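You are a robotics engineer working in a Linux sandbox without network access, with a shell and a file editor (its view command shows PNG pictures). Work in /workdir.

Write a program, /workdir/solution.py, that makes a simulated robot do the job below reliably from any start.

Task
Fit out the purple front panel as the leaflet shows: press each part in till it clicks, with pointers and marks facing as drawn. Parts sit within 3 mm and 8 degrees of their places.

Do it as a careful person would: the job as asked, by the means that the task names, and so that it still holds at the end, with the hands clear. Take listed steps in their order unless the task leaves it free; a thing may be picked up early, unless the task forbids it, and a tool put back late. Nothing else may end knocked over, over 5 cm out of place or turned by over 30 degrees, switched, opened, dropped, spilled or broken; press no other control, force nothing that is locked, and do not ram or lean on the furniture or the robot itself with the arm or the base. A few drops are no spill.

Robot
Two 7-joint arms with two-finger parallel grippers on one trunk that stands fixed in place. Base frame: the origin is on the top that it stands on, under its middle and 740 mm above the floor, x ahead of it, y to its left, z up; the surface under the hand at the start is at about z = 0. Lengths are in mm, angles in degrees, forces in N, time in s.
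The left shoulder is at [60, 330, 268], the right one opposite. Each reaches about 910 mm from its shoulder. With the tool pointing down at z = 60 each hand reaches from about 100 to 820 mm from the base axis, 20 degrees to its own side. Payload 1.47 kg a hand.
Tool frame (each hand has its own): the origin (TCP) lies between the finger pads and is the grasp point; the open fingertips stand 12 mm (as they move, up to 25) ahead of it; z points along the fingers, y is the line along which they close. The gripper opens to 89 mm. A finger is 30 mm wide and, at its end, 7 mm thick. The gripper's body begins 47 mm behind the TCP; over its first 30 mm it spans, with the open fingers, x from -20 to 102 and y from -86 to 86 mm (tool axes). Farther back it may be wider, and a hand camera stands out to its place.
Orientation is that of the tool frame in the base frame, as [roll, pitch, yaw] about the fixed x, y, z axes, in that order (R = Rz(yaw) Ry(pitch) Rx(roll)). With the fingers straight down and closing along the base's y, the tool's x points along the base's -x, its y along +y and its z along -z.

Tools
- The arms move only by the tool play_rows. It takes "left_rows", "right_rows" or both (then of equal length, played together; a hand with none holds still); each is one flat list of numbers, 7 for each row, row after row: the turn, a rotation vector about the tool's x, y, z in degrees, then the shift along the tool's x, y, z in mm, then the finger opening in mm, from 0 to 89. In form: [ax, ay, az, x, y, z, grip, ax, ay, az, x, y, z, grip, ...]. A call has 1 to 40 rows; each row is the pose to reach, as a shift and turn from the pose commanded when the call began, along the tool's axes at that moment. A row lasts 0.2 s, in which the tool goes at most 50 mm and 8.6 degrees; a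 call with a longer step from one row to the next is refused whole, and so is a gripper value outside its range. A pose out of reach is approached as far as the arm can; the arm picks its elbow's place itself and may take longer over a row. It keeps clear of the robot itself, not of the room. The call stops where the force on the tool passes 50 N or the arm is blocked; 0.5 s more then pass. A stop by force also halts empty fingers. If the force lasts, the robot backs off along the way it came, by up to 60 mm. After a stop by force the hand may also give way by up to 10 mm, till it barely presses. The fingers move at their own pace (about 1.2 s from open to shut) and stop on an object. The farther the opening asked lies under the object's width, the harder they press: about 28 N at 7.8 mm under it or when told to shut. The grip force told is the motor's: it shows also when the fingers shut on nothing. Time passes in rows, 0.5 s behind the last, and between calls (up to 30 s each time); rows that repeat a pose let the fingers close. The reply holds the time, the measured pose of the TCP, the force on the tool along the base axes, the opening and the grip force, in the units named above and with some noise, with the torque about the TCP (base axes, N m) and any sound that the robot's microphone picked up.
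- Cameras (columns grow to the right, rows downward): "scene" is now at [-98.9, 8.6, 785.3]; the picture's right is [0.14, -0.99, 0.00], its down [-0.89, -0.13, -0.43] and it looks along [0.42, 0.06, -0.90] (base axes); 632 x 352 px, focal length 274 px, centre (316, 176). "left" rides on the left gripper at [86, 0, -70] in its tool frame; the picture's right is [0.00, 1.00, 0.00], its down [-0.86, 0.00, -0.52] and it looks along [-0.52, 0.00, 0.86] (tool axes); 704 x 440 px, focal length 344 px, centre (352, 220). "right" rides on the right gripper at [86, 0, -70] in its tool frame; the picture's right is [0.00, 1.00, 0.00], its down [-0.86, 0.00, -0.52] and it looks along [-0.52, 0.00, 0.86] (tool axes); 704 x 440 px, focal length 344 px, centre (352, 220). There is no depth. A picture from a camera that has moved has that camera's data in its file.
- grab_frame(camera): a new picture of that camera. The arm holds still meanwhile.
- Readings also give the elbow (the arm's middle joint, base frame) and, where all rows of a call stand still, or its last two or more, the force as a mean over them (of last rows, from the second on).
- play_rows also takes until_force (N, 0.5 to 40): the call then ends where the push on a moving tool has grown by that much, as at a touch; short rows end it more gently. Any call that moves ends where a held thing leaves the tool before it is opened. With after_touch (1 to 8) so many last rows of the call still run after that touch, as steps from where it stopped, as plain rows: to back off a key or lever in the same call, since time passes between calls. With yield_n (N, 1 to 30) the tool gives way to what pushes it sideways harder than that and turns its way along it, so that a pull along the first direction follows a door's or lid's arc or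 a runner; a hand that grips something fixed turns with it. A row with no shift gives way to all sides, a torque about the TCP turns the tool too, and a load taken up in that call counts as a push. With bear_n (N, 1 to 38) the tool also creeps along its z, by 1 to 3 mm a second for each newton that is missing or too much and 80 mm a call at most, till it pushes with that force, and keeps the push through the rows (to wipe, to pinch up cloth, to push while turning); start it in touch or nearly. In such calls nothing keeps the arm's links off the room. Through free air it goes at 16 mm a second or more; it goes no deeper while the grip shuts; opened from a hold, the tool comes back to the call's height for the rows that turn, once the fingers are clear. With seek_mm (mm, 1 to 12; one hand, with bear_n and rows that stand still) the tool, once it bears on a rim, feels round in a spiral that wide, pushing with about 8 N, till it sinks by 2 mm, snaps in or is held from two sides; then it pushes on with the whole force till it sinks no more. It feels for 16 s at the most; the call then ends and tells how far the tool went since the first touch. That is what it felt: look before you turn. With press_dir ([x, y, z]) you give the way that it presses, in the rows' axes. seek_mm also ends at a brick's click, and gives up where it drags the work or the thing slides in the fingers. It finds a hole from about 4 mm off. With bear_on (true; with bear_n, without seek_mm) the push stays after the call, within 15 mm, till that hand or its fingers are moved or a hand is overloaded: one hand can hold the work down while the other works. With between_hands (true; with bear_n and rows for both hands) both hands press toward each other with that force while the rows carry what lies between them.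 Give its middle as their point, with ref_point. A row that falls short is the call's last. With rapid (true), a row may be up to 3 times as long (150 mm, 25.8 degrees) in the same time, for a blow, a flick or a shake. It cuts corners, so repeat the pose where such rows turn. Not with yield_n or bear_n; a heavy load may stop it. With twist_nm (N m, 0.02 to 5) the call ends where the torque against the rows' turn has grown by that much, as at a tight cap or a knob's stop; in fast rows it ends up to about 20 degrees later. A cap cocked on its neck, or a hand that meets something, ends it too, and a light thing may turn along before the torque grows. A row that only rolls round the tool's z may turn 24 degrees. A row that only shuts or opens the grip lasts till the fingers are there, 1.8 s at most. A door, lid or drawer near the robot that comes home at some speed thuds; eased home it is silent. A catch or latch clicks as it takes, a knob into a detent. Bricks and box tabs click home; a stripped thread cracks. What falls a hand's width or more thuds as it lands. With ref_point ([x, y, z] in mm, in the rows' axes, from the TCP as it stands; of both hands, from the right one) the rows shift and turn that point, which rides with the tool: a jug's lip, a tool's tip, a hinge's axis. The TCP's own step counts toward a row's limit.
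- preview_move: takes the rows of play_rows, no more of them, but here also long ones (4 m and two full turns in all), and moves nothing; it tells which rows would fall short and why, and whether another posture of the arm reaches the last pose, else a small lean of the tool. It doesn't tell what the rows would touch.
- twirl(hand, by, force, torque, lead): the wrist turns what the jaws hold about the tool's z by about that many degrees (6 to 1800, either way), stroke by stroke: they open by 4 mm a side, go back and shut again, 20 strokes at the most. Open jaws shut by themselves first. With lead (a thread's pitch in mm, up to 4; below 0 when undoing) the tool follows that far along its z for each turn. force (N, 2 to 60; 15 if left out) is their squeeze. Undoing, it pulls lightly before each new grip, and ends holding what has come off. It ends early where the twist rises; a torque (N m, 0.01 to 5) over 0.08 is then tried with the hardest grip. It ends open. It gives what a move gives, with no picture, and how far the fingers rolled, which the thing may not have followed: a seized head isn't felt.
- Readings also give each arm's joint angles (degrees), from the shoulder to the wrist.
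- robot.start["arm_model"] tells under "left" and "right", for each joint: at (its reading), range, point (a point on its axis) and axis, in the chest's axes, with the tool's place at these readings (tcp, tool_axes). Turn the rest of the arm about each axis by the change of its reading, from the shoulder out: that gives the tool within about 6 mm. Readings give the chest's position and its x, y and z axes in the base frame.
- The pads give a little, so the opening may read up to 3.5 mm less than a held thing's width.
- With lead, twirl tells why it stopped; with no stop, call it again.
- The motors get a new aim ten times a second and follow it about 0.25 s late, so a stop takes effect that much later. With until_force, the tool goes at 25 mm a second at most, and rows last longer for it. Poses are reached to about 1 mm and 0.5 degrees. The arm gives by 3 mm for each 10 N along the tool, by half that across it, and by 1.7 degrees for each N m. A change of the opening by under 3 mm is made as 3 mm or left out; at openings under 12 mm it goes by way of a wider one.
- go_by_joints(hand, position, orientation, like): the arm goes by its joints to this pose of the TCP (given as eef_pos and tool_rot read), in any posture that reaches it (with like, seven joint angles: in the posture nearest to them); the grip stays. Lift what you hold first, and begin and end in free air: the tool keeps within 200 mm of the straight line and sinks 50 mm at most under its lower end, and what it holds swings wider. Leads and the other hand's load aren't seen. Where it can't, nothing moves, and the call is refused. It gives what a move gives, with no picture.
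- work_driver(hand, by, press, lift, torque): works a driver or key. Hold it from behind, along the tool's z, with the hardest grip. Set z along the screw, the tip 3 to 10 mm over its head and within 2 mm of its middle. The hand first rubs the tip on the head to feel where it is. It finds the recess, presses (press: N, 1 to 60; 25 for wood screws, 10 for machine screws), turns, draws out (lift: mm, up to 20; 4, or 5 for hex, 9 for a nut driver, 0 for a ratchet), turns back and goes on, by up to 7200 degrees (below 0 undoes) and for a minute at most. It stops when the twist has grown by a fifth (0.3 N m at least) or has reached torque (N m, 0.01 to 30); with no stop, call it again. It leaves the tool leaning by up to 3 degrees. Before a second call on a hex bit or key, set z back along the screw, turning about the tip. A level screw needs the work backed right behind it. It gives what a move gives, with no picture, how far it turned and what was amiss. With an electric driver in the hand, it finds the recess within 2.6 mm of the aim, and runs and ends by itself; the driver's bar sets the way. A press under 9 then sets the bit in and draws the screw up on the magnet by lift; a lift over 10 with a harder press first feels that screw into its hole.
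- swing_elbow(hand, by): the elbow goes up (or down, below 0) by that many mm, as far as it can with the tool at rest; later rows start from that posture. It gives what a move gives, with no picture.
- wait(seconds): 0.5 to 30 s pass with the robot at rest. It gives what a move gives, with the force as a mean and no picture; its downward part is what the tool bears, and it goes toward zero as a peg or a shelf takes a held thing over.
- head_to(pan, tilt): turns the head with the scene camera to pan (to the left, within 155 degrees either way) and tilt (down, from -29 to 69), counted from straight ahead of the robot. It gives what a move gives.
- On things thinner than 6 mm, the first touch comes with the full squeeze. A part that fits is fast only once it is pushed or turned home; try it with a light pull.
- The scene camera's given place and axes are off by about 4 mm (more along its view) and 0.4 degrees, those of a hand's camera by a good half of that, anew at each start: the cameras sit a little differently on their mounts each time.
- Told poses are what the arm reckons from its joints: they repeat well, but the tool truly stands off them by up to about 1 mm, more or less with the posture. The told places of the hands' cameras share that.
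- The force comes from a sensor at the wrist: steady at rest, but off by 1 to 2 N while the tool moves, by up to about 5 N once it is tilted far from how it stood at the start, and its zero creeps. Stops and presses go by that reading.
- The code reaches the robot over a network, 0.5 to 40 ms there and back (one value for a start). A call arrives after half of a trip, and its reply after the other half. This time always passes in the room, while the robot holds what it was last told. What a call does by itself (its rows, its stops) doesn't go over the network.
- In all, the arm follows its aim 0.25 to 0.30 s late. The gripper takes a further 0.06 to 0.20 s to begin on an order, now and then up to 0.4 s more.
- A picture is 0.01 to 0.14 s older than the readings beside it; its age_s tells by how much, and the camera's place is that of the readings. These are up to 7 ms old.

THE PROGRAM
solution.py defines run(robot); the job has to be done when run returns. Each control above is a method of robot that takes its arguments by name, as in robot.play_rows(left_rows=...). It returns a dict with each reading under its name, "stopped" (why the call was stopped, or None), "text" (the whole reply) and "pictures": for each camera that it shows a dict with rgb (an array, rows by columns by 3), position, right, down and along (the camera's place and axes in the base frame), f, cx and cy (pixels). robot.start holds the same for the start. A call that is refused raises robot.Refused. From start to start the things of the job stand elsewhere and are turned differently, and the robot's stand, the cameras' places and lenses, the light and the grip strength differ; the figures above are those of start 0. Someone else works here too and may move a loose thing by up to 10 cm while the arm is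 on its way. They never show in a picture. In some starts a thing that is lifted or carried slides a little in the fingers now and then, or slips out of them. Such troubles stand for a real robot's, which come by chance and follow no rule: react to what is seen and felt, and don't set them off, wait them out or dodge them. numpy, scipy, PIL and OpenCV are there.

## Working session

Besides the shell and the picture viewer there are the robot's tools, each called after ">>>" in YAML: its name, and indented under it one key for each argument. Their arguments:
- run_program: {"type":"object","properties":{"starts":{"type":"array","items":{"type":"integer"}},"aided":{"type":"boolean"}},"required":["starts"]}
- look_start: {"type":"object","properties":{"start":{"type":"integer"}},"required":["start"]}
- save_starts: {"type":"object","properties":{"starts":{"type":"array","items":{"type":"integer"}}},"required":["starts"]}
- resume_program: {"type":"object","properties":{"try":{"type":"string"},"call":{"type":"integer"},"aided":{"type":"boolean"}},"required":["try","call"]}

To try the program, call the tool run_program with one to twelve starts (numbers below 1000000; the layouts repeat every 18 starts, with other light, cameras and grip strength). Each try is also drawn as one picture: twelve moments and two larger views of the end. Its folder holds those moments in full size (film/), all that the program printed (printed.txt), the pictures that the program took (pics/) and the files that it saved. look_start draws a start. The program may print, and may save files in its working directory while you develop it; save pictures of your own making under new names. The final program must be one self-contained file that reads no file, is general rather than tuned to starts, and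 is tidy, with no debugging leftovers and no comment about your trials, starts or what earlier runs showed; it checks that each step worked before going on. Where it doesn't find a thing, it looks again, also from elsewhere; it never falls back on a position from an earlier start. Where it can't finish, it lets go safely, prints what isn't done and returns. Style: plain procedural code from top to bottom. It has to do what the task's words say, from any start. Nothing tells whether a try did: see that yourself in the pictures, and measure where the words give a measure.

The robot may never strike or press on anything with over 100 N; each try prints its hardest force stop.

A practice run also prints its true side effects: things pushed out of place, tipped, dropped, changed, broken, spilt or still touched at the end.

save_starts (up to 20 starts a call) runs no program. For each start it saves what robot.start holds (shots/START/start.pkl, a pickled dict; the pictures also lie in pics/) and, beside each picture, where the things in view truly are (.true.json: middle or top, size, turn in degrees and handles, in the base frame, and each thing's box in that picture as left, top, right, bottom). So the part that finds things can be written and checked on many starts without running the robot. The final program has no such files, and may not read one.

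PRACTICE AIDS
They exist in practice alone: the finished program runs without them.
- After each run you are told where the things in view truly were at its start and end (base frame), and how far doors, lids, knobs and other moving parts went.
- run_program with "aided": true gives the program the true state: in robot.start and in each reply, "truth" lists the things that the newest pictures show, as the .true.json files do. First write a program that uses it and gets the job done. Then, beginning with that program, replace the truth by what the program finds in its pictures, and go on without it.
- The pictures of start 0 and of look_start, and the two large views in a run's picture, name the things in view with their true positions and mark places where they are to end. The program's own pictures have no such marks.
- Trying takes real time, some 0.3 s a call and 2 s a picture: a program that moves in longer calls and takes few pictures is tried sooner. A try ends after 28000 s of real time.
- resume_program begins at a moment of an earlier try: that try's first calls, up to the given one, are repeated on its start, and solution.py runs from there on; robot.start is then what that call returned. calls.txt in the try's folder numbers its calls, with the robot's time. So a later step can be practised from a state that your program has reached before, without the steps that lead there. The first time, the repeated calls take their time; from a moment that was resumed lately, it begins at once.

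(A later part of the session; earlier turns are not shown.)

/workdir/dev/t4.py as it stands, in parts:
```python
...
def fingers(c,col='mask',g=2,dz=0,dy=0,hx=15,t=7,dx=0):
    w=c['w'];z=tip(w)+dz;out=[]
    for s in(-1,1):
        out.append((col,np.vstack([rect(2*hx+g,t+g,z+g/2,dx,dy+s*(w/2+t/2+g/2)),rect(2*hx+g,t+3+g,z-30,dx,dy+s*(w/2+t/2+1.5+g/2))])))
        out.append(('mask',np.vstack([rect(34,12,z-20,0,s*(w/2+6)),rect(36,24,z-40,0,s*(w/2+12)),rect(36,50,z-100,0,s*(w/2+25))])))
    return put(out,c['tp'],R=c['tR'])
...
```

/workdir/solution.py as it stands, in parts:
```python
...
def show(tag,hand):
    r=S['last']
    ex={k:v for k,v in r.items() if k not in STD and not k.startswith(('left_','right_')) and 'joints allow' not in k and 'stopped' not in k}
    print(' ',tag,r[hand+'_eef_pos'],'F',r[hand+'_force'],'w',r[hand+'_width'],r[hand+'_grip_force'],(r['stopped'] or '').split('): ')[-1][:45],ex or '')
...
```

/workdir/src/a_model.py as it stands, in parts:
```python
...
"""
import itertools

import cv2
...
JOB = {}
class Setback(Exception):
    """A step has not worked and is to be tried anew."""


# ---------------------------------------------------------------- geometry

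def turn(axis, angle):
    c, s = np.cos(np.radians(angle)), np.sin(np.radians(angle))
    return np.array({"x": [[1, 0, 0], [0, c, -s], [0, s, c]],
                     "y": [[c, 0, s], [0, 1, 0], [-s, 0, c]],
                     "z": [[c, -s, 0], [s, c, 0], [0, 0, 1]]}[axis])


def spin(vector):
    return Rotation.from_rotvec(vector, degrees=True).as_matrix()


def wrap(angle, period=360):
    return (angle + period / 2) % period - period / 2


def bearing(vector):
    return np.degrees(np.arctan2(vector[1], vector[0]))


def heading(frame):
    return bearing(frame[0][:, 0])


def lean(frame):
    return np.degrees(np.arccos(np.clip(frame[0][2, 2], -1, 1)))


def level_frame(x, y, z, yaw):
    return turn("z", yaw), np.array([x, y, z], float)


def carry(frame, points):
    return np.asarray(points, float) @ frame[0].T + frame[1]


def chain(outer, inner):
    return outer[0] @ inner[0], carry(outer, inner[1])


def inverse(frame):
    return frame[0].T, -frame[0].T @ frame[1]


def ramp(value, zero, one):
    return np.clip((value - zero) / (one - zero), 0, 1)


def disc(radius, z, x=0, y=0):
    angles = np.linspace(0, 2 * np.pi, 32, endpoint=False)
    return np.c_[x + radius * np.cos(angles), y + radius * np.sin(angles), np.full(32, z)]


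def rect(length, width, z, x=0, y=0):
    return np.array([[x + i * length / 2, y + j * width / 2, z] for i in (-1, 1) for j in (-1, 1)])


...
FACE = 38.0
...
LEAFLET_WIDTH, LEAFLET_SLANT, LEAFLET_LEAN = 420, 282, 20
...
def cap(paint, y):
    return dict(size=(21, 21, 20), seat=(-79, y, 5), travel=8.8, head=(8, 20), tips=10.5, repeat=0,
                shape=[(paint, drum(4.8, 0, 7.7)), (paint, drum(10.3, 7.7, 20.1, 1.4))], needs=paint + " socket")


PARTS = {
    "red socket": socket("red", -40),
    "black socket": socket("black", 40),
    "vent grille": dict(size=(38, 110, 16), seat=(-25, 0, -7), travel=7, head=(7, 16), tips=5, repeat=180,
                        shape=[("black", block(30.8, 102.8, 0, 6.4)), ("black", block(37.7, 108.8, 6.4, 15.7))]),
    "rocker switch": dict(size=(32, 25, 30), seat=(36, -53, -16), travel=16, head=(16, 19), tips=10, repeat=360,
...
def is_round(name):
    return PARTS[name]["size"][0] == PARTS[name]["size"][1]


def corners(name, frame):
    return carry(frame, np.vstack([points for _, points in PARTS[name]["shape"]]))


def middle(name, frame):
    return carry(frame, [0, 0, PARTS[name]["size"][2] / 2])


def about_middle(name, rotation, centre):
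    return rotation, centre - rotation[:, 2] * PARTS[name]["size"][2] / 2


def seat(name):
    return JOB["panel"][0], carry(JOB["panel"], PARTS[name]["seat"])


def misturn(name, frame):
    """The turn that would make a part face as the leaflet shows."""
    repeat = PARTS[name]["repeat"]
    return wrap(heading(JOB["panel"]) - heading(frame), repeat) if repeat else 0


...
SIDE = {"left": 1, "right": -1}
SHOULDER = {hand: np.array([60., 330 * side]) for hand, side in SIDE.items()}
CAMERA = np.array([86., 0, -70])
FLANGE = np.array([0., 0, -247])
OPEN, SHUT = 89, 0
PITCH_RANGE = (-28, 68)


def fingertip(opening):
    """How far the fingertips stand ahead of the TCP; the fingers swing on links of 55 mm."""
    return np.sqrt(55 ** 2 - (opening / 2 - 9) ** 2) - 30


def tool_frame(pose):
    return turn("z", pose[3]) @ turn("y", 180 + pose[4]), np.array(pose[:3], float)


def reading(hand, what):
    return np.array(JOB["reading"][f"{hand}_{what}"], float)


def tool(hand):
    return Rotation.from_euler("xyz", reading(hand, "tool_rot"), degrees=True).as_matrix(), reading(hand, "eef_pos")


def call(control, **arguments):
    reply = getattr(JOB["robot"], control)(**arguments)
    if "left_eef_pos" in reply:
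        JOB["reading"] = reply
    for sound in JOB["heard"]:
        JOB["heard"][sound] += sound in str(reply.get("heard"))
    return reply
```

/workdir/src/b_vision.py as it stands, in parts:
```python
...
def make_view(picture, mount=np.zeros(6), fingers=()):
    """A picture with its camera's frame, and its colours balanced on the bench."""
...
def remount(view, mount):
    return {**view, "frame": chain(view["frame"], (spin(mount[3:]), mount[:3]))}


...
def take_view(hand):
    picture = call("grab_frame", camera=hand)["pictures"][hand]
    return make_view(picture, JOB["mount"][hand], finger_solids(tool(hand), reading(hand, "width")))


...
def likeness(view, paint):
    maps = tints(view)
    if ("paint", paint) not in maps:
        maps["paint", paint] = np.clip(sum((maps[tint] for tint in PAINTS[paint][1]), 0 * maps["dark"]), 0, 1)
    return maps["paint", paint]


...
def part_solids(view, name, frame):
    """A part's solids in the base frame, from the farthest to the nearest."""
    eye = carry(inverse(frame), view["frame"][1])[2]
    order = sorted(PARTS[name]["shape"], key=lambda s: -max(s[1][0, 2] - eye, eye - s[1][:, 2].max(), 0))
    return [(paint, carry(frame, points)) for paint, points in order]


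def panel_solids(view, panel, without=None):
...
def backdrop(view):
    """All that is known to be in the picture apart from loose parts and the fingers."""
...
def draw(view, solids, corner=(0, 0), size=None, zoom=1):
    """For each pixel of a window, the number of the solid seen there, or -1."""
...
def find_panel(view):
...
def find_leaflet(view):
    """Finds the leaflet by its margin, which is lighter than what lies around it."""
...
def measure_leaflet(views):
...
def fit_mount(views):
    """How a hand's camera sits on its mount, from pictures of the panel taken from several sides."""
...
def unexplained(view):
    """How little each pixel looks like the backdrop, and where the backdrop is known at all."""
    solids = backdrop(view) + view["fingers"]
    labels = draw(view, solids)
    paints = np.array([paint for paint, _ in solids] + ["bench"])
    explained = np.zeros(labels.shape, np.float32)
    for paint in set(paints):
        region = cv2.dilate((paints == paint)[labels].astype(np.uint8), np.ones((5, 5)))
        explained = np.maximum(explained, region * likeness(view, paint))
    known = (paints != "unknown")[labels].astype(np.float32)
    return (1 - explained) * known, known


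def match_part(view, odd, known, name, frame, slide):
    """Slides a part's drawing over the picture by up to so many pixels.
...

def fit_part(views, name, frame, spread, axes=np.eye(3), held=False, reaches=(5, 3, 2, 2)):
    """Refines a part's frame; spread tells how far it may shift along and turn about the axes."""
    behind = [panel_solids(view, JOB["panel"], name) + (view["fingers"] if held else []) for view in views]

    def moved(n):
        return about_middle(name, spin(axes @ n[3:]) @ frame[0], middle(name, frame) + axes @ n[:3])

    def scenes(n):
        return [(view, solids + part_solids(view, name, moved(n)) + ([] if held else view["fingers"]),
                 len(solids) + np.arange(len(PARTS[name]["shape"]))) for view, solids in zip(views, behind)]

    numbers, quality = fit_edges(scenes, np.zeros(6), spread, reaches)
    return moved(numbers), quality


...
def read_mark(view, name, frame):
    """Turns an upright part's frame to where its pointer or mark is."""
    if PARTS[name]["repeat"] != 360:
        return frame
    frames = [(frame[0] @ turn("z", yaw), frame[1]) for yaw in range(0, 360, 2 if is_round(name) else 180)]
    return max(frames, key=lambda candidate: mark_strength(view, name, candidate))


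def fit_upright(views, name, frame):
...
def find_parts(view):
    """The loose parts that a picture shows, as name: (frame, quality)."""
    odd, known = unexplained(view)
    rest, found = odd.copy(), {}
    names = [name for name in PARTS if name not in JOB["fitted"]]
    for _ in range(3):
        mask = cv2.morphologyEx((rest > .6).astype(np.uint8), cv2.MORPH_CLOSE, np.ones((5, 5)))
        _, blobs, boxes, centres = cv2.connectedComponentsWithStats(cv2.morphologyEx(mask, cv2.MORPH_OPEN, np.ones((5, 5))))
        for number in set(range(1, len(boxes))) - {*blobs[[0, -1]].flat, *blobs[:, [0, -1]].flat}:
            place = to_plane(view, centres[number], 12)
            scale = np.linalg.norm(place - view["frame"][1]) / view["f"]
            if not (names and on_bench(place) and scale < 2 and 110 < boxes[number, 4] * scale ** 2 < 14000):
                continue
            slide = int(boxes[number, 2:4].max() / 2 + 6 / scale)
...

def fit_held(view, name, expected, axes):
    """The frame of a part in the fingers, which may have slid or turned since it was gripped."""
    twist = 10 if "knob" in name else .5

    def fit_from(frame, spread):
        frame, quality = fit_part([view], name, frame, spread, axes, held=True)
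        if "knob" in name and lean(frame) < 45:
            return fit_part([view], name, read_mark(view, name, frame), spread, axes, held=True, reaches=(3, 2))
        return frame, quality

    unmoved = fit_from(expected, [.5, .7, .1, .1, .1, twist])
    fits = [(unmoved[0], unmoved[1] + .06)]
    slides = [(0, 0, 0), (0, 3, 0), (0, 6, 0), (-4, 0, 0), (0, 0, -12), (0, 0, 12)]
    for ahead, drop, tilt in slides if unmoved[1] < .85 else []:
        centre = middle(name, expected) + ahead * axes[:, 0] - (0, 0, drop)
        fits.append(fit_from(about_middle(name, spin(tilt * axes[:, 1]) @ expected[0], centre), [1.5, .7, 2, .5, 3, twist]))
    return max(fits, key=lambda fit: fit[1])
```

```bash
cd /workdir; python3 - <<'E'
p='src/b_vision.py'; s=open(p).read()
def R(a,b):
    global s
    assert a in s,a
    s=s.replace(a,b)
s=s[:s.index('def fit_held(')]+'''def track_part(view, name, frame):
    """A loose part's frame if it still is about where it was, else None."""
    odd, known = unexplained(view)
    slide = int(7 * view["f"] / np.linalg.norm(frame[1] - view["frame"][1]))
    _, share, near = match_part(view, odd, known, name, frame, slide)
    if lean(frame) < 1:
        fits = [fit_upright([view], name, start) for start in (frame, near)]
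    else:
        fits = [fit_part([view], name, start, [3, 3, .3, 1, 1, 3]) for start in (frame, near)]
    frame, quality = max(fits, key=lambda fit: fit[1])
    return frame if min(share, quality) > .35 and share + quality > 1.15 else None


def is_gone(view, name, frame):
    """Whether the picture shows the place of a part, and shows it bare."""
    odd, known = unexplained(view)
    place = (draw(view, part_solids(view, name, frame)) >= 0) & (draw(view, backdrop(view)) < 0)
    return (place * known).sum() > 250 and odd[place].sum() < .15 * known[place].sum()


def read_pointer(view, name, frame, axes):
    """A held knob's frame, turned as its pointer shows; the knob may have slid in the fingers."""
    spread = [1.5, .7, 2, .05, .05, 10]
    fits = []
    for drop in (0, 4, 8):
        start = fit_part([view], name, (frame[0], frame[1] - (0, 0, drop)), spread, axes, held=True)[0]
        fits.append(fit_part([view], name, read_mark(view, name, start), spread, axes, held=True, reaches=(3, 2)))
    return turn("z", heading(max(fits, key=lambda fit: fit[1])[0]) - heading(frame)) @ frame[0], frame[1]


'''
R('''    behind = [panel_solids(view, JOB["panel"], name) + (view["fingers"] if held else []) for view in views]

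    def moved(n):
        return about_middle(name, spin(axes @ n[3:]) @ frame[0], middle(name, frame) + axes @ n[:3])

    def scenes(n):
        return [(view, solids + part_solids(view, name, moved(n)) + ([] if held else view["fingers"]),
                 len(solids) + np.arange(len(PARTS[name]["shape"]))) for view, solids in zip(views, behind)]
''','''    layers = []
    for view in views:
        behind, before = [], []
        (before if beyond_panel(view, frame[1]) else behind).extend(panel_solids(view, JOB["panel"], name))
        (behind if held else before).extend(view["fingers"])
        layers.append((view, behind, before))

    def moved(n):
        return about_middle(name, spin(axes @ n[3:]) @ frame[0], middle(name, frame) + axes @ n[:3])

    def scenes(n):
        return [(view, behind + part_solids(view, name, moved(n)) + before,
                 len(behind) + np.arange(len(PARTS[name]["shape"]))) for view, behind, before in layers]
''')
R('''def fit_part(views''','''def beyond_panel(view, point):
    """Whether the panel may hide some of a thing at this point."""
    place, eye = carry(inverse(JOB["panel"]), [point, view["frame"][1]])[:, :2] / (115, 80)
    side = abs(place).argmax()
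    return abs(place[side]) > 1 > eye[side] * np.sign(place[side])


def fit_part(views''')
R('''    solids = backdrop(view) + view["fingers"]
    labels = draw(view, solids)
    paints = np.array([paint for paint, _ in solids] + ["bench"])
    explained = np.zeros(labels.shape, np.float32)
    for paint in set(paints):
        region = cv2.dilate((paints == paint)[labels].astype(np.uint8), np.ones((5, 5)))
        explained = np.maximum(explained, region * likeness(view, paint))
    known = (paints != "unknown")[labels].astype(np.float32)
    return (1 - explained) * known, known
''','''    if "unexplained" not in view:
        solids = backdrop(view) + view["fingers"]
        labels = draw(view, solids)
        paints = np.array([paint for paint, _ in solids] + ["bench"])
        explained = np.zeros(labels.shape, np.float32)
        for paint in set(paints):
            region = cv2.dilate((paints == paint)[labels].astype(np.uint8), np.ones((5, 5)))
            explained = np.maximum(explained, region * likeness(view, paint))
        known = (paints != "unknown")[labels].astype(np.float32)
        view["unexplained"] = np.array([(1 - explained) * known, known])
    return view["unexplained"].copy()
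''')
R('''    odd, known = unexplained(view)
    rest, found = odd.copy(), {}
    names = [name for name in PARTS if name not in JOB["fitted"]]
''','''    rest, known = unexplained(view)
    names, found = [name for name in PARTS if name not in JOB["fitted"]], {}
''')
open(p,'w').write(s)
p='src/a_model.py'; s=open(p).read()
R(', needs=paint + " socket"','')
R('JOB["heard"][sound] += sound in str(reply.get("heard"))','JOB["heard"][sound] += str(reply.get("heard")).count(sound)')
open(p,'w').write(s)
E
cat > src/c_motion.py <<'E'
# ---------------------------------------------------------------- room to move

def box(frame, length, width, low, high, x=0, y=0, rounded=False):
    half = np.array([length, width, high - low]) / 2
    return frame[0], carry(frame, [x, y, (low + high) / 2]), half, half[0] * rounded


def obstacles(hand, without=()):
    """All that a hand has to keep clear of, as boxes and drums."""
    ground = level_frame(0, 0, 0, 0)
    boxes = [box(ground, 104, 104, 0, 55, rounded=True), box(ground, 110, 70, 0, 900, -8)]
    for side, (x, y) in SHOULDER.items():
        boxes += [box(ground, 128, 128, 0, 14, x, y, True), box(ground, 116, 116, 0, 330, x, y, True)]
        if side != hand:
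            boxes.append(box(ground, 260, 260, 170, 600, x, y, True))
    if "leaflet" in JOB:
        sheet = JOB["leaflet"][0] @ turn("y", LEAFLET_LEAN), JOB["leaflet"][1]
        boxes.append(box(sheet, 186, LEAFLET_WIDTH + 10, -20, LEAFLET_SLANT + 5, 90))
    if "panel" in JOB:
        boxes += [box(JOB["panel"], 254, 184, -FACE, -12), box(JOB["panel"], 230, 160, -FACE, 0)]
        boxes += [box(seat(name), 12, 12, -5, PARTS[name]["travel"], rounded=True) for name in PARTS if "knob" in name]
    for name, frame in {**JOB["loose"], **{name: seat(name) for name in JOB["fitted"]}}.items():
        length, width, height = PARTS[name]["size"]
        if name not in without:
            boxes.append(box(frame, length, width, 0, height, rounded=is_round(name)))
    return boxes


def room(points, boxes):
    """The least distance between a cloud of points and the obstacles."""
    least = np.inf
    low, high = points.min(0), points.max(0)
    for rotation, centre, half, radius in boxes:
        if np.linalg.norm(centre - np.clip(centre, low, high)) - np.linalg.norm(half) < least:
            x, y, z = (abs((points - centre) @ rotation) - half + (radius, radius, 0)).T
            flat = np.hypot(x.clip(0), y.clip(0)) + np.maximum(x, y).clip(max=0) - radius
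            least = min(least, (np.hypot(flat.clip(0), z.clip(0)) + np.maximum(flat, z).clip(max=0)).min())
    return least


@functools.lru_cache(None)
def gripper_points(opening):
    """Points on the fingers, the gripper's body and the camera, in the tool's frame."""
    tip, half = fingertip(opening), opening / 2
    points = [(x, side * (half + share * thickness), tip - back)
              for back, thickness in ((0, 7), (8, 7), (15, 11), (26, 11), (37, 30), (55, 42))
              for x in np.linspace(-15, 15, 5) for side in (-1, 1) for share in (0, .5, 1)]
    points += itertools.product((-22, 0, 22), np.linspace(-1, 1, 7) * max(half + 44, 66), (-45, -77))
    points += itertools.product(np.linspace(30, 106, 5), np.linspace(-50, 50, 5), (-45, -100))
    return np.vstack([points] + [disc(48, z)[::2] for z in (-77, -130, -190, -247)])


def gripper_room(pose, opening, boxes):
    return room(carry(tool_frame(pose), gripper_points(opening)), boxes)


def polar(hand, pose):
    """The wrist's distance and direction from the shoulder, and its roll, which has its stop at 0 and 360."""
    offset = carry(tool_frame(pose), FLANGE)[:2] - SHOULDER[hand]
    return np.linalg.norm(offset), bearing(offset), SIDE[hand] * (pose[3] - bearing(offset)) % 360


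def strain(hand, pose):
    """0 for a pose that the arm takes with ease, 1 at the limit of what it can do."""
    distance, direction, roll = polar(hand, pose)
    stretch = np.hypot(distance - 76, carry(tool_frame(pose), FLANGE)[2] - 268)
    return max(ramp(distance - 35 * ramp(roll, 260, 310), 230, 185), ramp(stretch, 500, 615),
               ramp(abs(roll - 180), 135, 166), ramp(abs(direction), 100, 140))


def effort(hand, pose):
    """About how many seconds the way to a pose takes."""
    now = tool_pose(hand)
    _, direction, roll = np.subtract(polar(hand, pose), polar(hand, now))
    return max(np.linalg.norm(pose[:3] - now[:3]) / 220, abs(direction + SIDE[hand] * roll) / 40)


# ---------------------------------------------------------------- moving

def tool_pose(hand):
    rotation, origin = tool(hand)
    return np.array([*origin, bearing(rotation[:, 1]) - 90, bearing([-rotation[2, 2], rotation[2, 0]])])


def shifted(pose, x=0, y=0, z=0):
    return pose + (x, y, z, 0, 0)


def sweep(hand, start, end):
    """Poses from start to end: straight where that is possible, around the shoulder and never past the roll's stop."""
    first, last = polar(hand, start), polar(hand, end)
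    share = np.linspace(0, 1, 60)
    distance, direction, roll = np.linspace(first, last, 60).T
    angle = np.radians(abs(last[1] - first[1])) + 1e-6
    straight = np.sin(angle) / (np.sin((1 - share) * angle) / first[0] + np.sin(share * angle) / last[0])
    distance = np.maximum(straight if angle < 2.8 else distance, np.minimum(distance, 250))
    poses = np.linspace(start, end, 60)
    poses[:, 3] = direction + SIDE[hand] * roll
    places = distance * np.exp(1j * np.radians(direction))
    places += FLANGE[2] * np.sin(np.radians(poses[:, 4])) * np.exp(1j * np.radians(poses[:, 3]))
    poses[:, :2] = SHOULDER[hand] + np.c_[places.real, places.imag]
    return poses


def in_steps(poses, step):
    """A path as rows of at most so many mm and 8 degrees."""
    moves = np.diff(poses, axis=0)
    rows = np.r_[0, np.cumsum(np.maximum(np.linalg.norm(moves[:, :3], axis=1) / step, np.hypot(*moves[:, 3:].T) / 8) + 1e-6)]
    marks = np.linspace(0, rows[-1], int(rows[-1]) + 2)[1:]
    return np.array([np.interp(marks, rows, column) for column in np.transpose(poses)]).T


def route(hand, goal, opening):
    """A free way to a pose: up, across, if need be by way of the lane between mast and leaflet, and down."""
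    points, boxes = gripper_points(opening), obstacles(hand)
    if holds(hand):
        points = np.vstack([points, corners(JOB["held"]["name"], JOB["held"]["frame"])])
    ends = [tool_pose(hand), goal]
    tops = [shifted(end, z=max(0, CRUISE - carry(tool_frame(end), points)[:, 2].min())) for end in ends]
    needed = min(10, *(room(carry(tool_frame(top), points), boxes) - 1 for top in tops))
    lane = JOB["leaflet"][1][0] / 2 + 30 if "leaflet" in JOB else 300
    for pull, rise in ((0, 0), (0, 15), (50, 15), (100, 20), (160, 30), (100, 120), (250, 220)):
        vias = [shifted(top, x=np.clip(lane - top[0], -pull, pull), z=min(rise, max(0, 330 - top[2]))) for top in tops]
        for via, top in zip(vias, tops):
            roll = polar(hand, top)[2] + wrap(polar(hand, via)[2] - polar(hand, top)[2])
            via[3] += SIDE[hand] * (np.clip(roll, 14, 346) - roll)
        stops = [ends[0], tops[0], *vias, tops[1], ends[1]]
        legs = [sweep(hand, start, end) for start, end in zip(stops, stops[1:])]
        clouds = [carry(tool_frame(pose), points) for pose in in_steps(np.vstack(legs[1:-1]), 15)]
        if all(cloud[:, 2].min() > CRUISE - 20 and room(cloud, boxes) >= needed for cloud in clouds):
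            return np.vstack(legs)
    raise Setback("there is no free way")


def as_rows(hand, poses):
    rotation, origin = tool(hand)
    rows = [[*Rotation.from_matrix(rotation.T @ frame[0]).as_rotvec(degrees=True), *(frame[1] - origin) @ rotation,
             JOB["grip"][hand]] for frame in map(tool_frame, poses)]
    return {f"{hand}_rows": np.ravel(rows).tolist()}


def holds(hand):
    return JOB["held"] is not None and JOB["held"]["hand"] == hand


def held_frame():
    return chain(tool(JOB["held"]["hand"]), JOB["held"]["frame"])


def set_grip(hand, opening):
    JOB["grip"][hand] = opening
    call("play_rows", **{f"{hand}_rows": [0, 0, 0, 0, 0, 0, float(opening)]})
    return reading(hand, "width")


def play(hand, poses, **options):
    """Plays poses as rows and tells why they stopped, if they did; notices when a held part is lost."""
    stopped = call("play_rows", **as_rows(hand, poses), **options)["stopped"]
    if holds(hand) and ("left the tool" in str(stopped) or reading(hand, "width") < JOB["held"]["width"] - 4):
        if set_grip(hand, SHUT) < 6:
            name = JOB["held"]["name"]
            JOB["last seen"][name], JOB["held"] = held_frame()[1], None
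            JOB["tumbled"].add(name)
            raise Setback("it slipped out of the fingers")
    return stopped


def follow(hand, path, step):
    poses = in_steps(path, step)
    for stretch in np.array_split(poses, len(poses) // 22 + 1):
        stopped = play(hand, stretch)
        if stopped or np.linalg.norm(tool(hand)[1] - stretch[-1][:3]) > 15:
            raise Setback(f"the {hand} arm did not get there ({stopped or 'out of reach'})")


def straight_to(hand, goal):
    now = tool_pose(hand)
    now[3] = goal[3] + wrap(now[3] - goal[3])
    return np.array([now, goal])


def settle(hand, goal, within=.4):
    """Goes straight to a pose near by, and corrects what error is left."""
    for _ in range(3):
        path = straight_to(hand, goal)
        if abs(path[0] - goal).max() > within:
            follow(hand, path, 25)


def feel(hand, goal, force=4, step=2):
    """Goes gently towards a pose; tells whether something was touched on the way."""
    poses = in_steps(straight_to(hand, goal), step)
    return any(play(hand, stretch, until_force=force) for stretch in np.array_split(poses, len(poses) // 40 + 1))


def travel(hand, goal, opening=None, onward=()):
    """Takes a hand to a pose, the other one being parked first; the onward poses must be in reach too."""
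    for other in JOB["at work"] - {hand}:
        park(other)
    width = round(float(reading(hand, "width")))
    path = route(hand, goal, width if opening is None else min(width, opening))
    preview = call("preview_move", **as_rows(hand, [*in_steps(path, 45)[::-3][::-1][-36:], *onward]))
    if f"{hand} hand would fall short" in preview:
        raise OutOfReach(f"the {hand} arm cannot get there")
    JOB["at work"].add(hand)
    if opening is not None and opening < width - 3:
        set_grip(hand, opening)
    follow(hand, path, 25 if holds(hand) else 45)
    if opening is not None and opening > width + 3:
        set_grip(hand, opening)


def travel_to_any(choices):
    """Takes the first of the choices (hand, goal, opening, onward) that proves to be in reach; gives its number."""
    failed = []
    for number, (hand, goal, *rest) in enumerate(choices):
        alike = [hand == other and np.abs([*(goal - pose)[:3] / 3, *wrap(goal - pose)[3:]]).max() < 16 for other, pose in failed]
        if len(failed) < 10 and not any(alike):
            try:
                travel(hand, goal, *rest)
                return number
            except OutOfReach:
                failed.append((hand, goal))
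    raise OutOfReach("no hand has the room and the reach for it")


def park(hand):
    """Swings an arm out to its side, with the elbow up."""
    x, y = SHOULDER[hand] + (70, 370 * SIDE[hand])
    poses = [np.array([x, y, 320, yaw, 0]) for yaw in range(0, 360, 15)]
    JOB["at work"].discard(hand)
    try:
        travel(hand, min(poses, key=lambda pose: effort(hand, pose) + 50 * strain(hand, pose)))
    finally:
        JOB["at work"].add(hand)
    call("swing_elbow", hand=hand, by=150)
    JOB["at work"].discard(hand)


E
cat > src/d_job.py <<'E'
# ---------------------------------------------------------------- looking around

def look(hand):
    """Takes a picture and brings the map of the loose parts up to date."""
    view = take_view(hand)
    if holds(hand):
        view["fingers"] += [("unknown", corners(JOB["held"]["name"], held_frame()))]
    note_parts(view)
    return view


def note_parts(view):
    JOB["loose"] = {name: frame for name, frame in JOB["loose"].items() if not is_gone(view, name, frame)}
    for name, (frame, quality) in find_parts(view).items():
        if not (JOB["held"] and JOB["held"]["name"] == name) and (name not in JOB["loose"] or quality > .7):
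            JOB["loose"][name], JOB["last seen"][name] = frame, frame[1]


def go_to_see(point, distance, hands=SIDE, yaw=None):
    """Points a hand's camera at a place, if possible looking along the given yaw; tells which hand."""
    sight = CAMERA + distance * turn("y", -21)[:, 2]
    choices = []
    for hand in hands:
        boxes = obstacles(hand)
        for angles in itertools.product(range(0, 360, 15), (0, 20, -15)):
            pose = np.array([*(point - tool_frame([0, 0, 0, *angles])[0] @ sight), *angles])
            if strain(hand, pose) < .8 and gripper_room(pose, OPEN, boxes) > 25:
                cost = effort(hand, pose) + 4 * strain(hand, pose) + abs(pose[4]) / 5 + 4 * (hand not in JOB["at work"])
                choices.append((cost + (0 if yaw is None else abs(wrap(pose[3] - yaw)) / 6), hand, pose))
    choices.sort(key=lambda choice: choice[0])
    return choices[travel_to_any([(hand, pose, OPEN) for _, hand, pose in choices])][1]


def find_workplace():
    """Finds the panel and the leaflet with the scene camera."""
    for pan, tilt in ((None, None), (0, 58), (30, 55), (-30, 55), (0, 42)):
        if pan is not None:
            call("head_to", pan=pan, tilt=tilt)
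        view = make_view(call("grab_frame", camera="scene")["pictures"]["scene"])
        if find_panel(view) and find_leaflet(view):
            return
    raise Setback("the panel or its leaflet is not to be seen")


def calibrate(hand):
    """Measures a hand's camera against the panel, and surveys that hand's side of the bench."""
    centre = JOB["panel"][1]
    JOB["mount"][hand], views = np.zeros(6), []
    for roll in (60, 180, 300):
        go_to_see(centre, 250, [hand], bearing(centre[:2] - SHOULDER[hand]) + SIDE[hand] * roll)
        views.append(take_view(hand))
    mount, panel, quality = fit_mount(views)
    if quality < .6:
        raise Setback(f"the {hand} camera does not show the panel clearly")
    JOB["mount"][hand], JOB["panel"] = mount, panel
    views = [remount(view, mount) for view in views]
    measure_leaflet(views)
    for view in views:
        note_parts(view)
    look(go_to_see(centre + (-20, 250 * SIDE[hand], -FACE), 400, [hand], -90 * SIDE[hand]))


def search(name):
    """Looks for a part, first around where it was last seen, then all over the bench from changing sides."""
    last = JOB["last seen"].get(name)
    spots = [JOB["panel"][1] + (x, y, -FACE) for y in (0, 190, 370, -190, -370) for x in (130, -170)]
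    if last is not None:
        spots = [last * (1, 1, 0)] * 3 + sorted(spots, key=lambda spot: np.linalg.norm(spot - last))
    for number, spot in enumerate(spots * 2):
        if name in JOB["loose"]:
            return
        if number == (len(spots) if last is None else 2):
            JOB["tumbled"].add(name)
        try:
            look(go_to_see(spot, 330, yaw=None if number == 0 else 110 * number))
        except OutOfReach:
            continue
    if name not in JOB["loose"]:
        raise Lost("it is nowhere to be seen")


def locate(name):
    """A loose part's frame; one that may have tumbled is looked at from three sides."""
    search(name)
    frame = JOB["loose"][name]
    if name in JOB["tumbled"]:
        centre, views, yaw = middle(name, frame), [], None
        for _ in range(3):
            hand = go_to_see(centre, 200, yaw=yaw)
            views.append(take_view(hand))
            yaw = tool_pose(hand)[3] + 110
        frame = study_part(views, name, centre)
        if lean(frame) < 8:
            floor = 0 if frame[1][2] < 5 else frame[1][2]
            frame = fit_upright(views, name, level_frame(*frame[1][:2], floor, heading(frame)))[0]
            JOB["tumbled"].remove(name)
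        JOB["loose"][name] = frame
    return frame


# ---------------------------------------------------------------- picking up and putting aside

def grip_sides(name, frame):
    """The yaws at which the fingers can close on a part, with its width there."""
    size, axes = PARTS[name]["size"], frame[0].T
    if not is_round(name):
        return [(bearing(axes[i]) + side, size[i]) for i in (0, 1) for side in (-90, 90)
                if abs(axes[i][2]) < .4 and size[i] < 70]
    yaws = range(0, 360, 15) if abs(axes[2][2]) > .97 else bearing(axes[2]) + np.array([0, 180])
    return [(yaw, size[0]) for yaw in yaws]


def grips(name, frame):
    """Ways to grip a part: the pose, the width, and the pitch at which it would be set down.

    That pitch sets a lying part upright, and lays one that is upside down on its side.
    """
    part = PARTS[name]
    head = np.mean(part["head"])
    for (yaw, width), pitch in itertools.product(grip_sides(name, frame), (0, -10, 10, -20, 20, -27, 30, 42, 54, 65)):
        tilt = bearing((turn("z", -yaw) @ frame[0][:, 2])[[2, 0]])
        end = pitch - tilt if abs(tilt) < 115 else pitch + (90 if pitch < 0 else -90)
        if not PITCH_RANGE[0] - 6 < end < PITCH_RANGE[1] + 6:
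            continue
        end = np.clip(end, *PITCH_RANGE)
        axes, later = tool_frame([0, 0, 0, yaw, pitch])[0], tool_frame([0, 0, 0, yaw, end])[0]
        origin = carry(frame, [0, 0, head]) + axes[:, 2] * (head - part["tips"] - fingertip(width))
        for up in (axes @ later[2], np.array([0, 0, 1])):
            tips = carry((axes, origin), rect(30, width, fingertip(width)))
            origin = origin + up * max(0, (corners(name, frame) @ up).min() + 2.2 - (tips @ up).min())
        yield np.array([*origin, yaw, pitch]), width, end


def seat_pose(name, held, yaw):
    """The tool's pose, at about this yaw, in which a part so held sits in its seat."""
    yaw += misturn(name, chain(tool_frame([0, 0, 0, yaw, 0]), held))
    return np.array([*(seat(name)[1] - tool_frame([0, 0, 0, yaw, 0])[0] @ held[1]), yaw, 0])


def tightness(gap):
    return 40 / gap - 3 if gap < 13 else 0


def ways_to_seat(hand, name, held, width, start):
    """The poses in which a hand can fit a part so held, with their costs, the best first."""
    boxes, ways = obstacles(hand, [name])[:], []
    for yaw in range(0, 360, PARTS[name]["repeat"] or 30):
        pose = seat_pose(name, held, yaw)
        sunk = FACE + fingertip(width) - pose[2]
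        gap = gripper_room(shifted(pose, z=max(0, sunk + 6)), width + RELEASE, boxes)
        hardship = max(strain(hand, pose), strain(hand, shifted(pose, z=60)))
        if gap > 1.5 and hardship < 1:
            roll = abs(polar(hand, pose)[2] - polar(hand, start)[2])
            ways.append((tightness(gap) + 8 * hardship + roll / 60, pose))
    return sorted(ways, key=lambda way: way[0])


def plan_grips(name, frame):
    """The possible grips, the best first; one from which the part cannot be fitted at once is a last resort."""
    plans = []
    for hand in SIDE:
        boxes = obstacles(hand, [name])
        for pose, width, end in grips(name, frame):
            if strain(hand, pose) >= 1:
                continue
            gaps = {spare: gripper_room(pose, width + spare, boxes) for spare in (16, 11, 6)}
            spare = max(gaps, key=lambda spare: min(gaps[spare], spare / 2) + spare / 100)
            if gaps[spare] < 1:
                continue
            direct = pose[4] == 0 and lean(frame) < 1
            ways = direct and ways_to_seat(hand, name, chain(inverse(tool_frame(pose)), frame), width, pose)
            cost = tightness(min(gaps[spare], spare)) + 8 * strain(hand, pose) + effort(hand, pose) / 2
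            cost += polar(hand, pose)[0] / 150 + (ways[0][0] if ways else 40 + abs(pose[4]) / 4)
            plans.append(dict(cost=cost, hand=hand, pose=pose, width=width, opening=width + spare, end=end, direct=bool(ways)))
    return sorted(plans, key=lambda plan: plan["cost"])


def approach(name):
    """Brings open fingers over a part, following it with the camera; gives the grip and the part's frame."""
    frame = locate(name)
    plans = plan_grips(name, frame)
    plan = plans[travel_to_any([(p["hand"], shifted(p["pose"], z=100), p["opening"], [p["pose"]]) for p in plans])]
    hand = plan["hand"]
    for height in (100, 36):
        settle(hand, shifted(plan["pose"], z=height), 3)
        view = look(hand)
        seen = track_part(view, name, frame)
        if seen is None or abs(wrap(misturn(name, seen) - misturn(name, frame), PARTS[name]["repeat"] or 360)) > 20:
            if seen is not None:
                JOB["loose"][name] = seen
            elif JOB["loose"].get(name) is frame:
                del JOB["loose"][name]
            raise Setback("it does not lie as it did")
        twist = 0 if is_round(name) else Rotation.from_matrix(seen[0] @ frame[0].T).as_rotvec(degrees=True)[2]
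        plan["pose"] = plan["pose"] + (*(middle(name, seen) - middle(name, frame))[:2], 0, twist, 0)
        frame = JOB["loose"][name] = seen
        if gripper_room(plan["pose"], plan["opening"], obstacles(hand, [name])) < .3:
            raise Setback("something is in the fingers' way")
    settle(hand, shifted(plan["pose"], z=36), .8)
    return plan, frame


def pick_up(name):
    """Grips a part and measures how it sits in the fingers; tells whether it can be fitted from this grip."""
    plan, frame = approach(name)
    hand, pose = plan["hand"], plan["pose"]
    if feel(hand, pose, step=4):
        if tool(hand)[1][2] > pose[2] + 3:
            del JOB["loose"][name]
            settle(hand, shifted(pose, z=45), 3)
            raise Setback("the fingers met something on their way down")
        pose[2] = tool(hand)[1][2] + 1.5
    settle(hand, pose, .8)
    width = set_grip(hand, SHUT)
    del JOB["loose"][name]
    if abs(width - plan["width"]) > 4:
        set_grip(hand, plan["opening"])
        settle(hand, shifted(pose, z=45), 3)
        JOB["tumbled"].add(name)
        raise Setback("the fingers did not close on it properly")
    axes = tool(hand)[0]
    frame = frame[0], frame[1] - axes[:, 1] * carry(inverse(tool(hand)), middle(name, frame))[1]
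    if plan["direct"]:
        view = take_view(hand)
        starts = [(frame[0] @ turn("z", yaw), frame[1]) for yaw in ((0, 180) if name == "rocker switch" else (0,))]
        fits = [fit_part([view], name, start, [2, 1, .05, .05, .05, 2], axes, True, (7, 4, 3, 2, 2)) for start in starts]
        frame = max(fits, key=lambda fit: fit[1])[0]
        if not is_round(name):
            frame = turn("z", wrap(heading(tool(hand)) - heading(frame), 90)) @ frame[0], frame[1]
    JOB["held"] = dict(name=name, hand=hand, frame=chain(inverse(tool(hand)), frame), width=plan["width"], pitch=plan["end"])
    return plan["direct"]


def free_places():
    """Poses in which the held part would stand on the bench with room all around it, the best first."""
    name, hand, held, pitch = (JOB["held"][key] for key in ("name", "hand", "frame", "pitch"))
    boxes, places = obstacles(hand), []
    for x, y in itertools.product(range(-160, 121, 40), range(-340, 341, 40)):
        spot = JOB["panel"][1] + (x, y, -FACE)
        space = min(room(spot[None] + (0, 0, 10), boxes) - max(PARTS[name]["size"]) / 2, 70)
        if space < 25 or min(np.linalg.norm(spot[:2] - shoulder) for shoulder in SHOULDER.values()) < 230:
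            continue
        for yaw in range(0, 360, 20):
            frame = chain(tool_frame([0, 0, 0, yaw, pitch]), held)
            pose = np.array([*(spot - middle(name, frame))[:2], -corners(name, frame)[:, 2].min(), yaw, pitch])
            if strain(hand, pose) < .8 and gripper_room(pose, JOB["held"]["width"] + 16, boxes) > 10:
                cost = effort(hand, pose) / 2 + 5 * strain(hand, pose) + abs(misturn(name, frame)) / 40 - space / 10
                places.append((cost, pose))
    return [pose for _, pose in sorted(places, key=lambda place: place[0])]


def let_go(spare):
    """Opens the fingers and lifts them off the part."""
    hand, width = JOB["held"]["hand"], JOB["held"]["width"]
    JOB["held"] = None
    set_grip(hand, width + spare)
    settle(hand, shifted(tool_pose(hand), z=34), 3)


def put_aside():
    """Sets the held part down on a free place, to be picked up anew."""
    name, hand = JOB["held"]["name"], JOB["held"]["hand"]
    places = free_places()
    pose = places[travel_to_any([(hand, shifted(pose, z=CRUISE), None, [pose]) for pose in places])]
    look(hand)
    boxes = obstacles(hand)
    if min(room(corners(name, chain(tool_frame(pose), JOB["held"]["frame"])), boxes),
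           gripper_room(pose, JOB["held"]["width"] + 16, boxes)) < 5:
        raise Setback("the place to set it down is not free")
    settle(hand, shifted(pose, z=30), 3)
    feel(hand, shifted(pose, z=-5), 3)
    frame = held_frame()
    if lean(frame) > 3:
        JOB["tumbled"].add(name)
    else:
        frame = level_frame(*frame[1][:2], 0, heading(frame))
    JOB["loose"][name], JOB["last seen"][name] = frame, frame[1]
    let_go(16)


# ---------------------------------------------------------------- fitting

def clicks():
    return JOB["heard"]["snap"] - JOB["heard"]["pop"]


def aim_at_seat():
    """Measures the panel, and a knob's pointer, from where the hand is; gives the pose that seats the held part."""
    name, hand = JOB["held"]["name"], JOB["held"]["hand"]
    view = take_view(hand)
    measure_panel(view, [("unknown", corners(name, held_frame()))])
    if "knob" in name:
        JOB["held"]["frame"] = chain(inverse(tool(hand)), read_pointer(view, name, held_frame(), tool(hand)[0]))
    pose = seat_pose(name, JOB["held"]["frame"], tool_pose(hand)[3])
    if not 6 < polar(hand, tool_pose(hand))[2] + SIDE[hand] * wrap(pose[3] - tool_pose(hand)[3]) < 354:
        raise Setback("it has turned too far in the fingers")
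    return pose


def push(hand, wanted):
    """Pushes down harder step by step till the click is heard, giving way to side forces, and eases off."""
    inward = SHOULDER[hand] - tool(hand)[1][:2]
    start = tool_pose(hand)
    for force in (9, 14, 18, 22, 22, 26, 26, 30, 30, 34, 34, 34):
        felt = reading(hand, "force")
        down = np.clip((force - felt[2]) / 1.8, 0, 6)
        aside = np.clip(felt[:2] / 4, -3, 3) + .35 * down * inward / np.linalg.norm(inward)
        if play(hand, [shifted(tool_pose(hand), *aside, -down)]) or clicks() >= wanted:
            break
    play(hand, [shifted(start, z=30)])


def press_top(hand, name, wanted):
    """Presses on a part that sits in its place, with the tips of the shut fingers."""
    boxes, choices = obstacles(hand, [name]), []
    for yaw in heading(JOB["panel"]) + np.arange(0, 360, 15):
        top = corners(name, seat(name))[:, 2].max()
        place = seat(name)[1]
        if name == "rocker switch":
            # Its top slopes: the edge of the fingertips is to meet it over the middle.
            across = abs(turn("z", yaw - heading(JOB["panel"]))[:2, 0]) @ (15, 7)
            place, top = carry(seat(name), [1 - across, 0, 0]), top - 3
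        pose = np.array([*place[:2], top + fingertip(SHUT), yaw, 0])
        square = is_round(name) or abs(wrap(yaw - heading(JOB["panel"]), 90)) < 1
        if square and strain(hand, pose) < 1 and gripper_room(pose, SHUT, boxes) > 2:
            choices.append((effort(hand, pose) + 3 * strain(hand, pose), pose))
    poses = [pose for _, pose in sorted(choices, key=lambda choice: choice[0])]
    above = PARTS[name]["travel"] + 4
    pose = poses[travel_to_any([(hand, shifted(pose, z=above), SHUT) for pose in poses])]
    settle(hand, shifted(pose, z=above), .8)
    if not feel(hand, shifted(pose, z=-4)):
        return False
    push(hand, wanted)
    return True


def insert():
    """Sets the held part into its place and presses it till it clicks."""
    held = JOB["held"]
    name, hand, stroke = held["name"], held["hand"], PARTS[held["name"]]["travel"]
    poses = [pose for _, pose in ways_to_seat(hand, name, held["frame"], held["width"], tool_pose(hand))]
    travel_to_any([(hand, shifted(pose, z=stroke + 14), None, [pose]) for pose in poses])
    wanted, pops = clicks() + 1, JOB["heard"]["pop"]
    pose = aim_at_seat()
    settle(hand, shifted(pose, z=stroke + 9))

    def depth():
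        return pose[2] + stroke - tool(hand)[1][2]

    feel(hand, shifted(pose, z=-2))
    if depth() < 2.5 and clicks() < wanted:
        play(hand, [tool_pose(hand)] * 2, bear_n=8, seek_mm=4)
    if "knob" in name and clicks() < wanted:
        turned = aim_at_seat()
        if abs(misturn(name, held_frame())) > 2.5:
            follow(hand, straight_to(hand, np.r_[turned[:2], tool(hand)[1][2] + 1, turned[3:]]), 25)
            feel(hand, shifted(turned, z=-2))
    if depth() >= 2.5 and clicks() < wanted and PARTS[name]["tips"] + PARTS[name]["seat"][2] > 0:
        play(hand, [tool_pose(hand)] * 2, bear_n=18, seek_mm=2)
    if depth() < 2.5 and clicks() < wanted:
        raise Setback("it does not go into its place")
    gripped = tool_pose(hand)
    let_go(RELEASE)
    JOB["last seen"][name] = seat(name)[1]
    for _ in range(2):
        if clicks() < wanted and not press_top(hand, name, wanted):
            JOB["tumbled"].add(name)
            raise Setback("it has not stayed in its place")
    for other in JOB["fitted"][::-1] if JOB["heard"]["pop"] > pops else ():
        if clicks() < wanted:
            press_top(hand, other, wanted)
    if clicks() < wanted:
        travel(hand, shifted(gripped, z=34), held["width"] + RELEASE)
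        feel(hand, gripped)
        JOB["held"] = held if set_grip(hand, SHUT) > 6 else None
        raise Setback("it does not click")


def fit(name):
    if JOB["held"]:
        put_aside()
    if not pick_up(name):
        raise Setback("it needs another grip")
    insert()
    JOB["fitted"].append(name)


def attempt(tries, step, *arguments):
    """Tries a step till it works; tells whether it did."""
    for _ in range(tries):
        try:
            step(*arguments)
            return True
        except (Setback, JOB["robot"].Refused) as trouble:
            print(step.__name__.replace("_", " "), *arguments, "-", trouble)
            if isinstance(trouble, Lost):
                break
    return False


def run(robot):
    JOB.clear()
    JOB.update({"robot": robot, "reading": robot.start, "heard": {"snap": 0, "pop": 0}, "held": None,
                "at work": set(), "grip": dict.fromkeys(SIDE, OPEN), "mount": dict.fromkeys(SIDE, np.zeros(6)),
                "loose": {}, "last seen": {}, "tumbled": set(), "fitted": []})
    ready = (all(attempt(3, park, hand) for hand in SIDE) and attempt(2, find_workplace)
             and all(attempt(3, calibrate, hand) for hand in SIDE))
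    for name in PARTS:
        ready = ready and attempt(12, fit, name)
    if JOB["held"]:
        attempt(4, put_aside)
    for hand in list(JOB["at work"]):
        attempt(3, park, hand)
    missing = [name for name in PARTS if name not in JOB["fitted"]]
    print("Not fitted: " + ", ".join(missing) if missing else "All parts have clicked into their places.")
E
python3 - <<'E'
p='/workdir/src/a_model.py'; s=open(p).read()
def R(a,b):
    global s
    assert a in s,a
    s=s.replace(a,b)
R('import itertools\n','import functools\nimport itertools\n')
R('''is to be tried anew."""
''','''is to be tried anew."""


class OutOfReach(Setback):
    """A move cannot be made; nothing has moved."""


class Lost(Setback):
    """A part is not to be found."""
''')
R('PITCH_RANGE = (-28, 68)\n','PITCH_RANGE = (-28, 68)\nRELEASE = 8  # how much wider than a fitted part the fingers open\nCRUISE = 72  # the least height of fingers and load on their way across\n')
open(p,'w').write(s)
p='/workdir/src/c_motion.py'; s=open(p).read()
R('raise Setback("there is no free way")','raise OutOfReach("there is no free way")')
open(p,'w').write(s)
E
cat > dev/debug.py <<'E'


# ======================= DEV ONLY
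import pickle, time, os
np.set_printoptions(suppress=True, linewidth=220, precision=1)
LOG = open('log.txt', 'w', buffering=1); NC = [0]; T0 = time.time()
def log(*a): print('%4d %6.1f' % (NC[0], JOB['reading'].get('clock', 0)), *a, file=LOG)
_call = call
def call(control, **kw):
    r = _call(control, **kw); NC[0] += 1
    h = kw.get('hand') or ('left' if 'left_rows' in kw else 'right')
    if control == 'grab_frame':
        pic = dict(r['pictures'][kw['camera']]); pic['rgb'] = cv2.imencode('.png', np.asarray(pic['rgb'], np.uint8))[1]
        job = {k: v for k, v in JOB.items() if k != 'robot'}; job['reading'] = {k: v for k, v in JOB['reading'].items() if k not in ('pictures', 'arm_model', 'text')}
        pickle.dump(dict(pic=pic, cam=kw['camera'], truth=r.get('truth'), job=job), open('v%04d.pkl' % NC[0], 'wb')); log('    picture', kw['camera'])
    elif control == 'preview_move':
        if f'{h} hand would fall short' in r: log('    PREVIEW', len(kw[h + '_rows']) // 7, r['text'][:400].replace('\n', ' '))
    else:
        ex = {k: v for k, v in kw.items() if not k.endswith('rows') and k != 'hand'}
        if ex or r.get('heard') or r.get('stopped') or VERBOSE[0]:
            log('    ', control[:5], h[0], len(kw.get(h + '_rows', [])) // 7, ex or '', tool_pose(h), 'F', reading(h, 'force'), 'w', r[h + '_width'], r.get('heard') or '', (r['stopped'] or '').split('): ')[-1][:60].replace('the force on the tool changed by as much as was asked', 'TOUCH').split('; the')[0], reading(h, 'joint angles').round() if control != 'play_rows' else '')
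    return r
VERBOSE = [0]
def traced(f, show, verbose=0):
    def g(*a, **k):
        VERBOSE[0] += verbose
        try: r = f(*a, **k)
        except Exception as e: log(' ', f.__name__, 'RAISED', repr(e)); raise
        finally: VERBOSE[0] -= verbose
        log(' ', f.__name__, *show(r, *a, **k)); return r
    g.__name__ = f.__name__
    return g
def fr(f): return None if f is None else '%s h%.1f l%.0f' % (f[1], heading(f), lean(f))
travel = traced(travel, lambda r, h, *a, **k: (h, tool_pose(h), 'q', reading(h, 'joint angles').round()))
find_parts = traced(find_parts, lambda r, v: ['%s %s q%.2f;' % (n, fr(f), q) for n, (f, q) in r.items()])
track_part = traced(track_part, lambda r, v, n, f: (n, fr(r)))
study_part = traced(study_part, lambda r, v, n, c: (n, fr(r)))
plan_grips = traced(plan_grips, lambda r, n, f: (n, len(r), r[:1]))
pick_up = traced(pick_up, lambda r, n: (n, r, fr(held_frame()), 'in hand', JOB['held']['frame'][1], 'w', reading(JOB['held']['hand'], 'width'), reading(JOB['held']['hand'], 'grip_force')))
aim_at_seat = traced(aim_at_seat, lambda r: (r, 'panel', fr(JOB['panel']), 'part', fr(held_frame())))
measure_panel = traced(measure_panel, lambda r, *a: (r,))
calibrate = traced(calibrate, lambda r, h: (h, JOB['mount'][h], fr(JOB['panel']), fr(JOB['leaflet']), 'missing', [n for n in PARTS if n not in JOB['loose']]))
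push = traced(push, lambda r, *a: (), 1)
fit = traced(fit, lambda r, n: (n, 'DONE', 'real %.0f' % (time.time() - T0)))
put_aside = traced(put_aside, lambda r: ())
E
cat > dev/build.sh <<'E'
#!/bin/sh
cd /workdir; cat src/*.py "$@" > solution.py; python3 -m pyflakes solution.py 2>/dev/null; python3 -c "import ast;ast.parse(open('/workdir/solution.py').read())"; wc -l solution.py
E
chmod +x dev/build.sh; dev/build.sh dev/debug.py; df -h /workdir | tail -1; du -sh runs
```

```text
1465 solution.py
/dev/vda        252G  2.1G   80G   3% /
624M	runs
```

>>> run_program:
  starts: [1,2]
  aided: true

```text
start 1: the program ran to its end; ended at 582 s after 392 calls; force stops 0; side effects: none; picture: runs/012_start1/film.png
truly, at the start (base frame, mm): black cable socket middle [495.0, 24.0, 16.0], turned -162.0 degrees; black dust cap middle [503.0, 267.0, 10.0], turned 29.0 degrees; red cable socket middle [444.0, -196.0, 16.0], turned 27.0 degrees; red dust cap middle [283.0, -178.0, 10.0], turned -142.0 degrees; green pilot lamp middle [124.0, -165.0, 14.0], turned 24.0 degrees; yellow pilot lamp middle [240.0, -301.0, 14.0], turned -98.0 degrees; large knob middle [448.0, 372.0, 9.0], turned 53.0 degrees; small knob middle [177.0, -67.0, 9.0], turned -176.0 degrees; rocker switch middle [285.0, -355.0, 15.0], turned 34.0 degrees; amp meter middle [256.0, 287.0, 12.0], turned 157.0 degrees; vent grille middle [415.0, 170.0, 8.0], turned -155.0 degrees; front panel middle [345.0, 5.0, 30.0], turned -90.0 degrees; leaflet middle [629.0, 5.0, 133.0], turned -90.0 degrees
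truly, at the end (base frame, mm): black cable socket middle [266.0, 45.0, 36.0], turned -164.0 degrees; black dust cap middle [266.0, 45.0, 53.0], turned -16.0 degrees; red cable socket middle [266.0, -35.0, 36.0], turned 57.0 degrees; red dust cap middle [266.0, -35.0, 53.0], turned -128.0 degrees; green pilot lamp middle [435.0, -3.0, 38.0], turned 74.0 degrees; yellow pilot lamp middle [435.0, -48.0, 38.0], turned -69.0 degrees; large knob middle [381.0, 52.0, 50.0], turned -92.0 degrees; small knob middle [381.0, -1.0, 50.0], turned -86.0 degrees; rocker switch middle [381.0, -48.0, 37.0], turned -90.0 degrees; amp meter middle [433.0, 50.0, 36.0], turned -90.0 degrees; vent grille middle [320.0, 5.0, 39.0], turned -90.0 degrees; large flange nut middle [295.0, 605.0, 6.0], turned -39.0 degrees; finned heatsink middle [315.0, 825.0, 33.0], turned -90.0 degrees; thermal switch middle [330.0, 550.0, 10.0], turned -90.0 degrees; snubber capacitor middle [395.0, 595.0, 13.0], turned -105.0 degrees
fit rocker switch - no hand has the room and the reach for it
fit amp meter - the left arm did not get there (out of reach)
fit green lamp - it needs another grip
All parts have clicked into their places.

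start 2: the program ran to its end; ended at 577 s after 369 calls; force stops 0; side effects: none; picture: runs/012_start2/film.png
truly, at the start (base frame, mm): black cable socket middle [257.0, 246.0, 16.0], turned 123.0 degrees; black dust cap middle [392.0, 37.0, 10.0], turned 22.0 degrees; red dust cap middle [258.0, -294.0, 10.0], turned -95.0 degrees; green pilot lamp middle [357.0, -296.0, 14.0], turned 61.0 degrees; yellow pilot lamp middle [388.0, -218.0, 14.0], turned -68.0 degrees; large knob middle [94.0, 40.0, 9.0], turned 108.0 degrees; small knob middle [305.0, -337.0, 9.0], turned -98.0 degrees; rocker switch middle [163.0, -242.0, 15.0], turned -66.0 degrees; amp meter middle [280.0, 85.0, 12.0], turned 88.0 degrees; vent grille middle [147.0, 173.0, 8.0], turned 26.0 degrees; front panel middle [245.0, -95.0, 30.0], turned -90.0 degrees; leaflet middle [529.0, -95.0, 133.0], turned -90.0 degrees
truly, at the end (base frame, mm): black cable socket middle [166.0, -55.0, 36.0], turned 76.0 degrees; black dust cap middle [166.0, -55.0, 53.0], turned 35.0 degrees; red cable socket middle [166.0, -135.0, 36.0], turned 24.0 degrees; red dust cap middle [166.0, -135.0, 53.0], turned -52.0 degrees; yellow pilot lamp middle [335.0, -148.0, 38.0], turned -66.0 degrees; large knob middle [281.0, -48.0, 50.0], turned -94.0 degrees; small knob middle [281.0, -101.0, 50.0], turned -94.0 degrees; rocker switch middle [281.0, -148.0, 37.0], turned -90.0 degrees; amp meter middle [333.0, -50.0, 36.0], turned -90.0 degrees; vent grille middle [220.0, -95.0, 39.0], turned -90.0 degrees; finned heatsink middle [215.0, 725.0, 33.0], turned -90.0 degrees; snubber capacitor middle [295.0, 495.0, 13.0], turned -105.0 degrees; red sleeved link middle [283.0, 962.0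, 35.0], turned -90.0 degrees; link rest middle [310.0, 960.0, 7.0], turned -90.0 degrees
fit red socket - it needs another grip
fit vent grille - it needs another grip
fit rocker switch - it needs another grip
All parts have clicked into their places.
```

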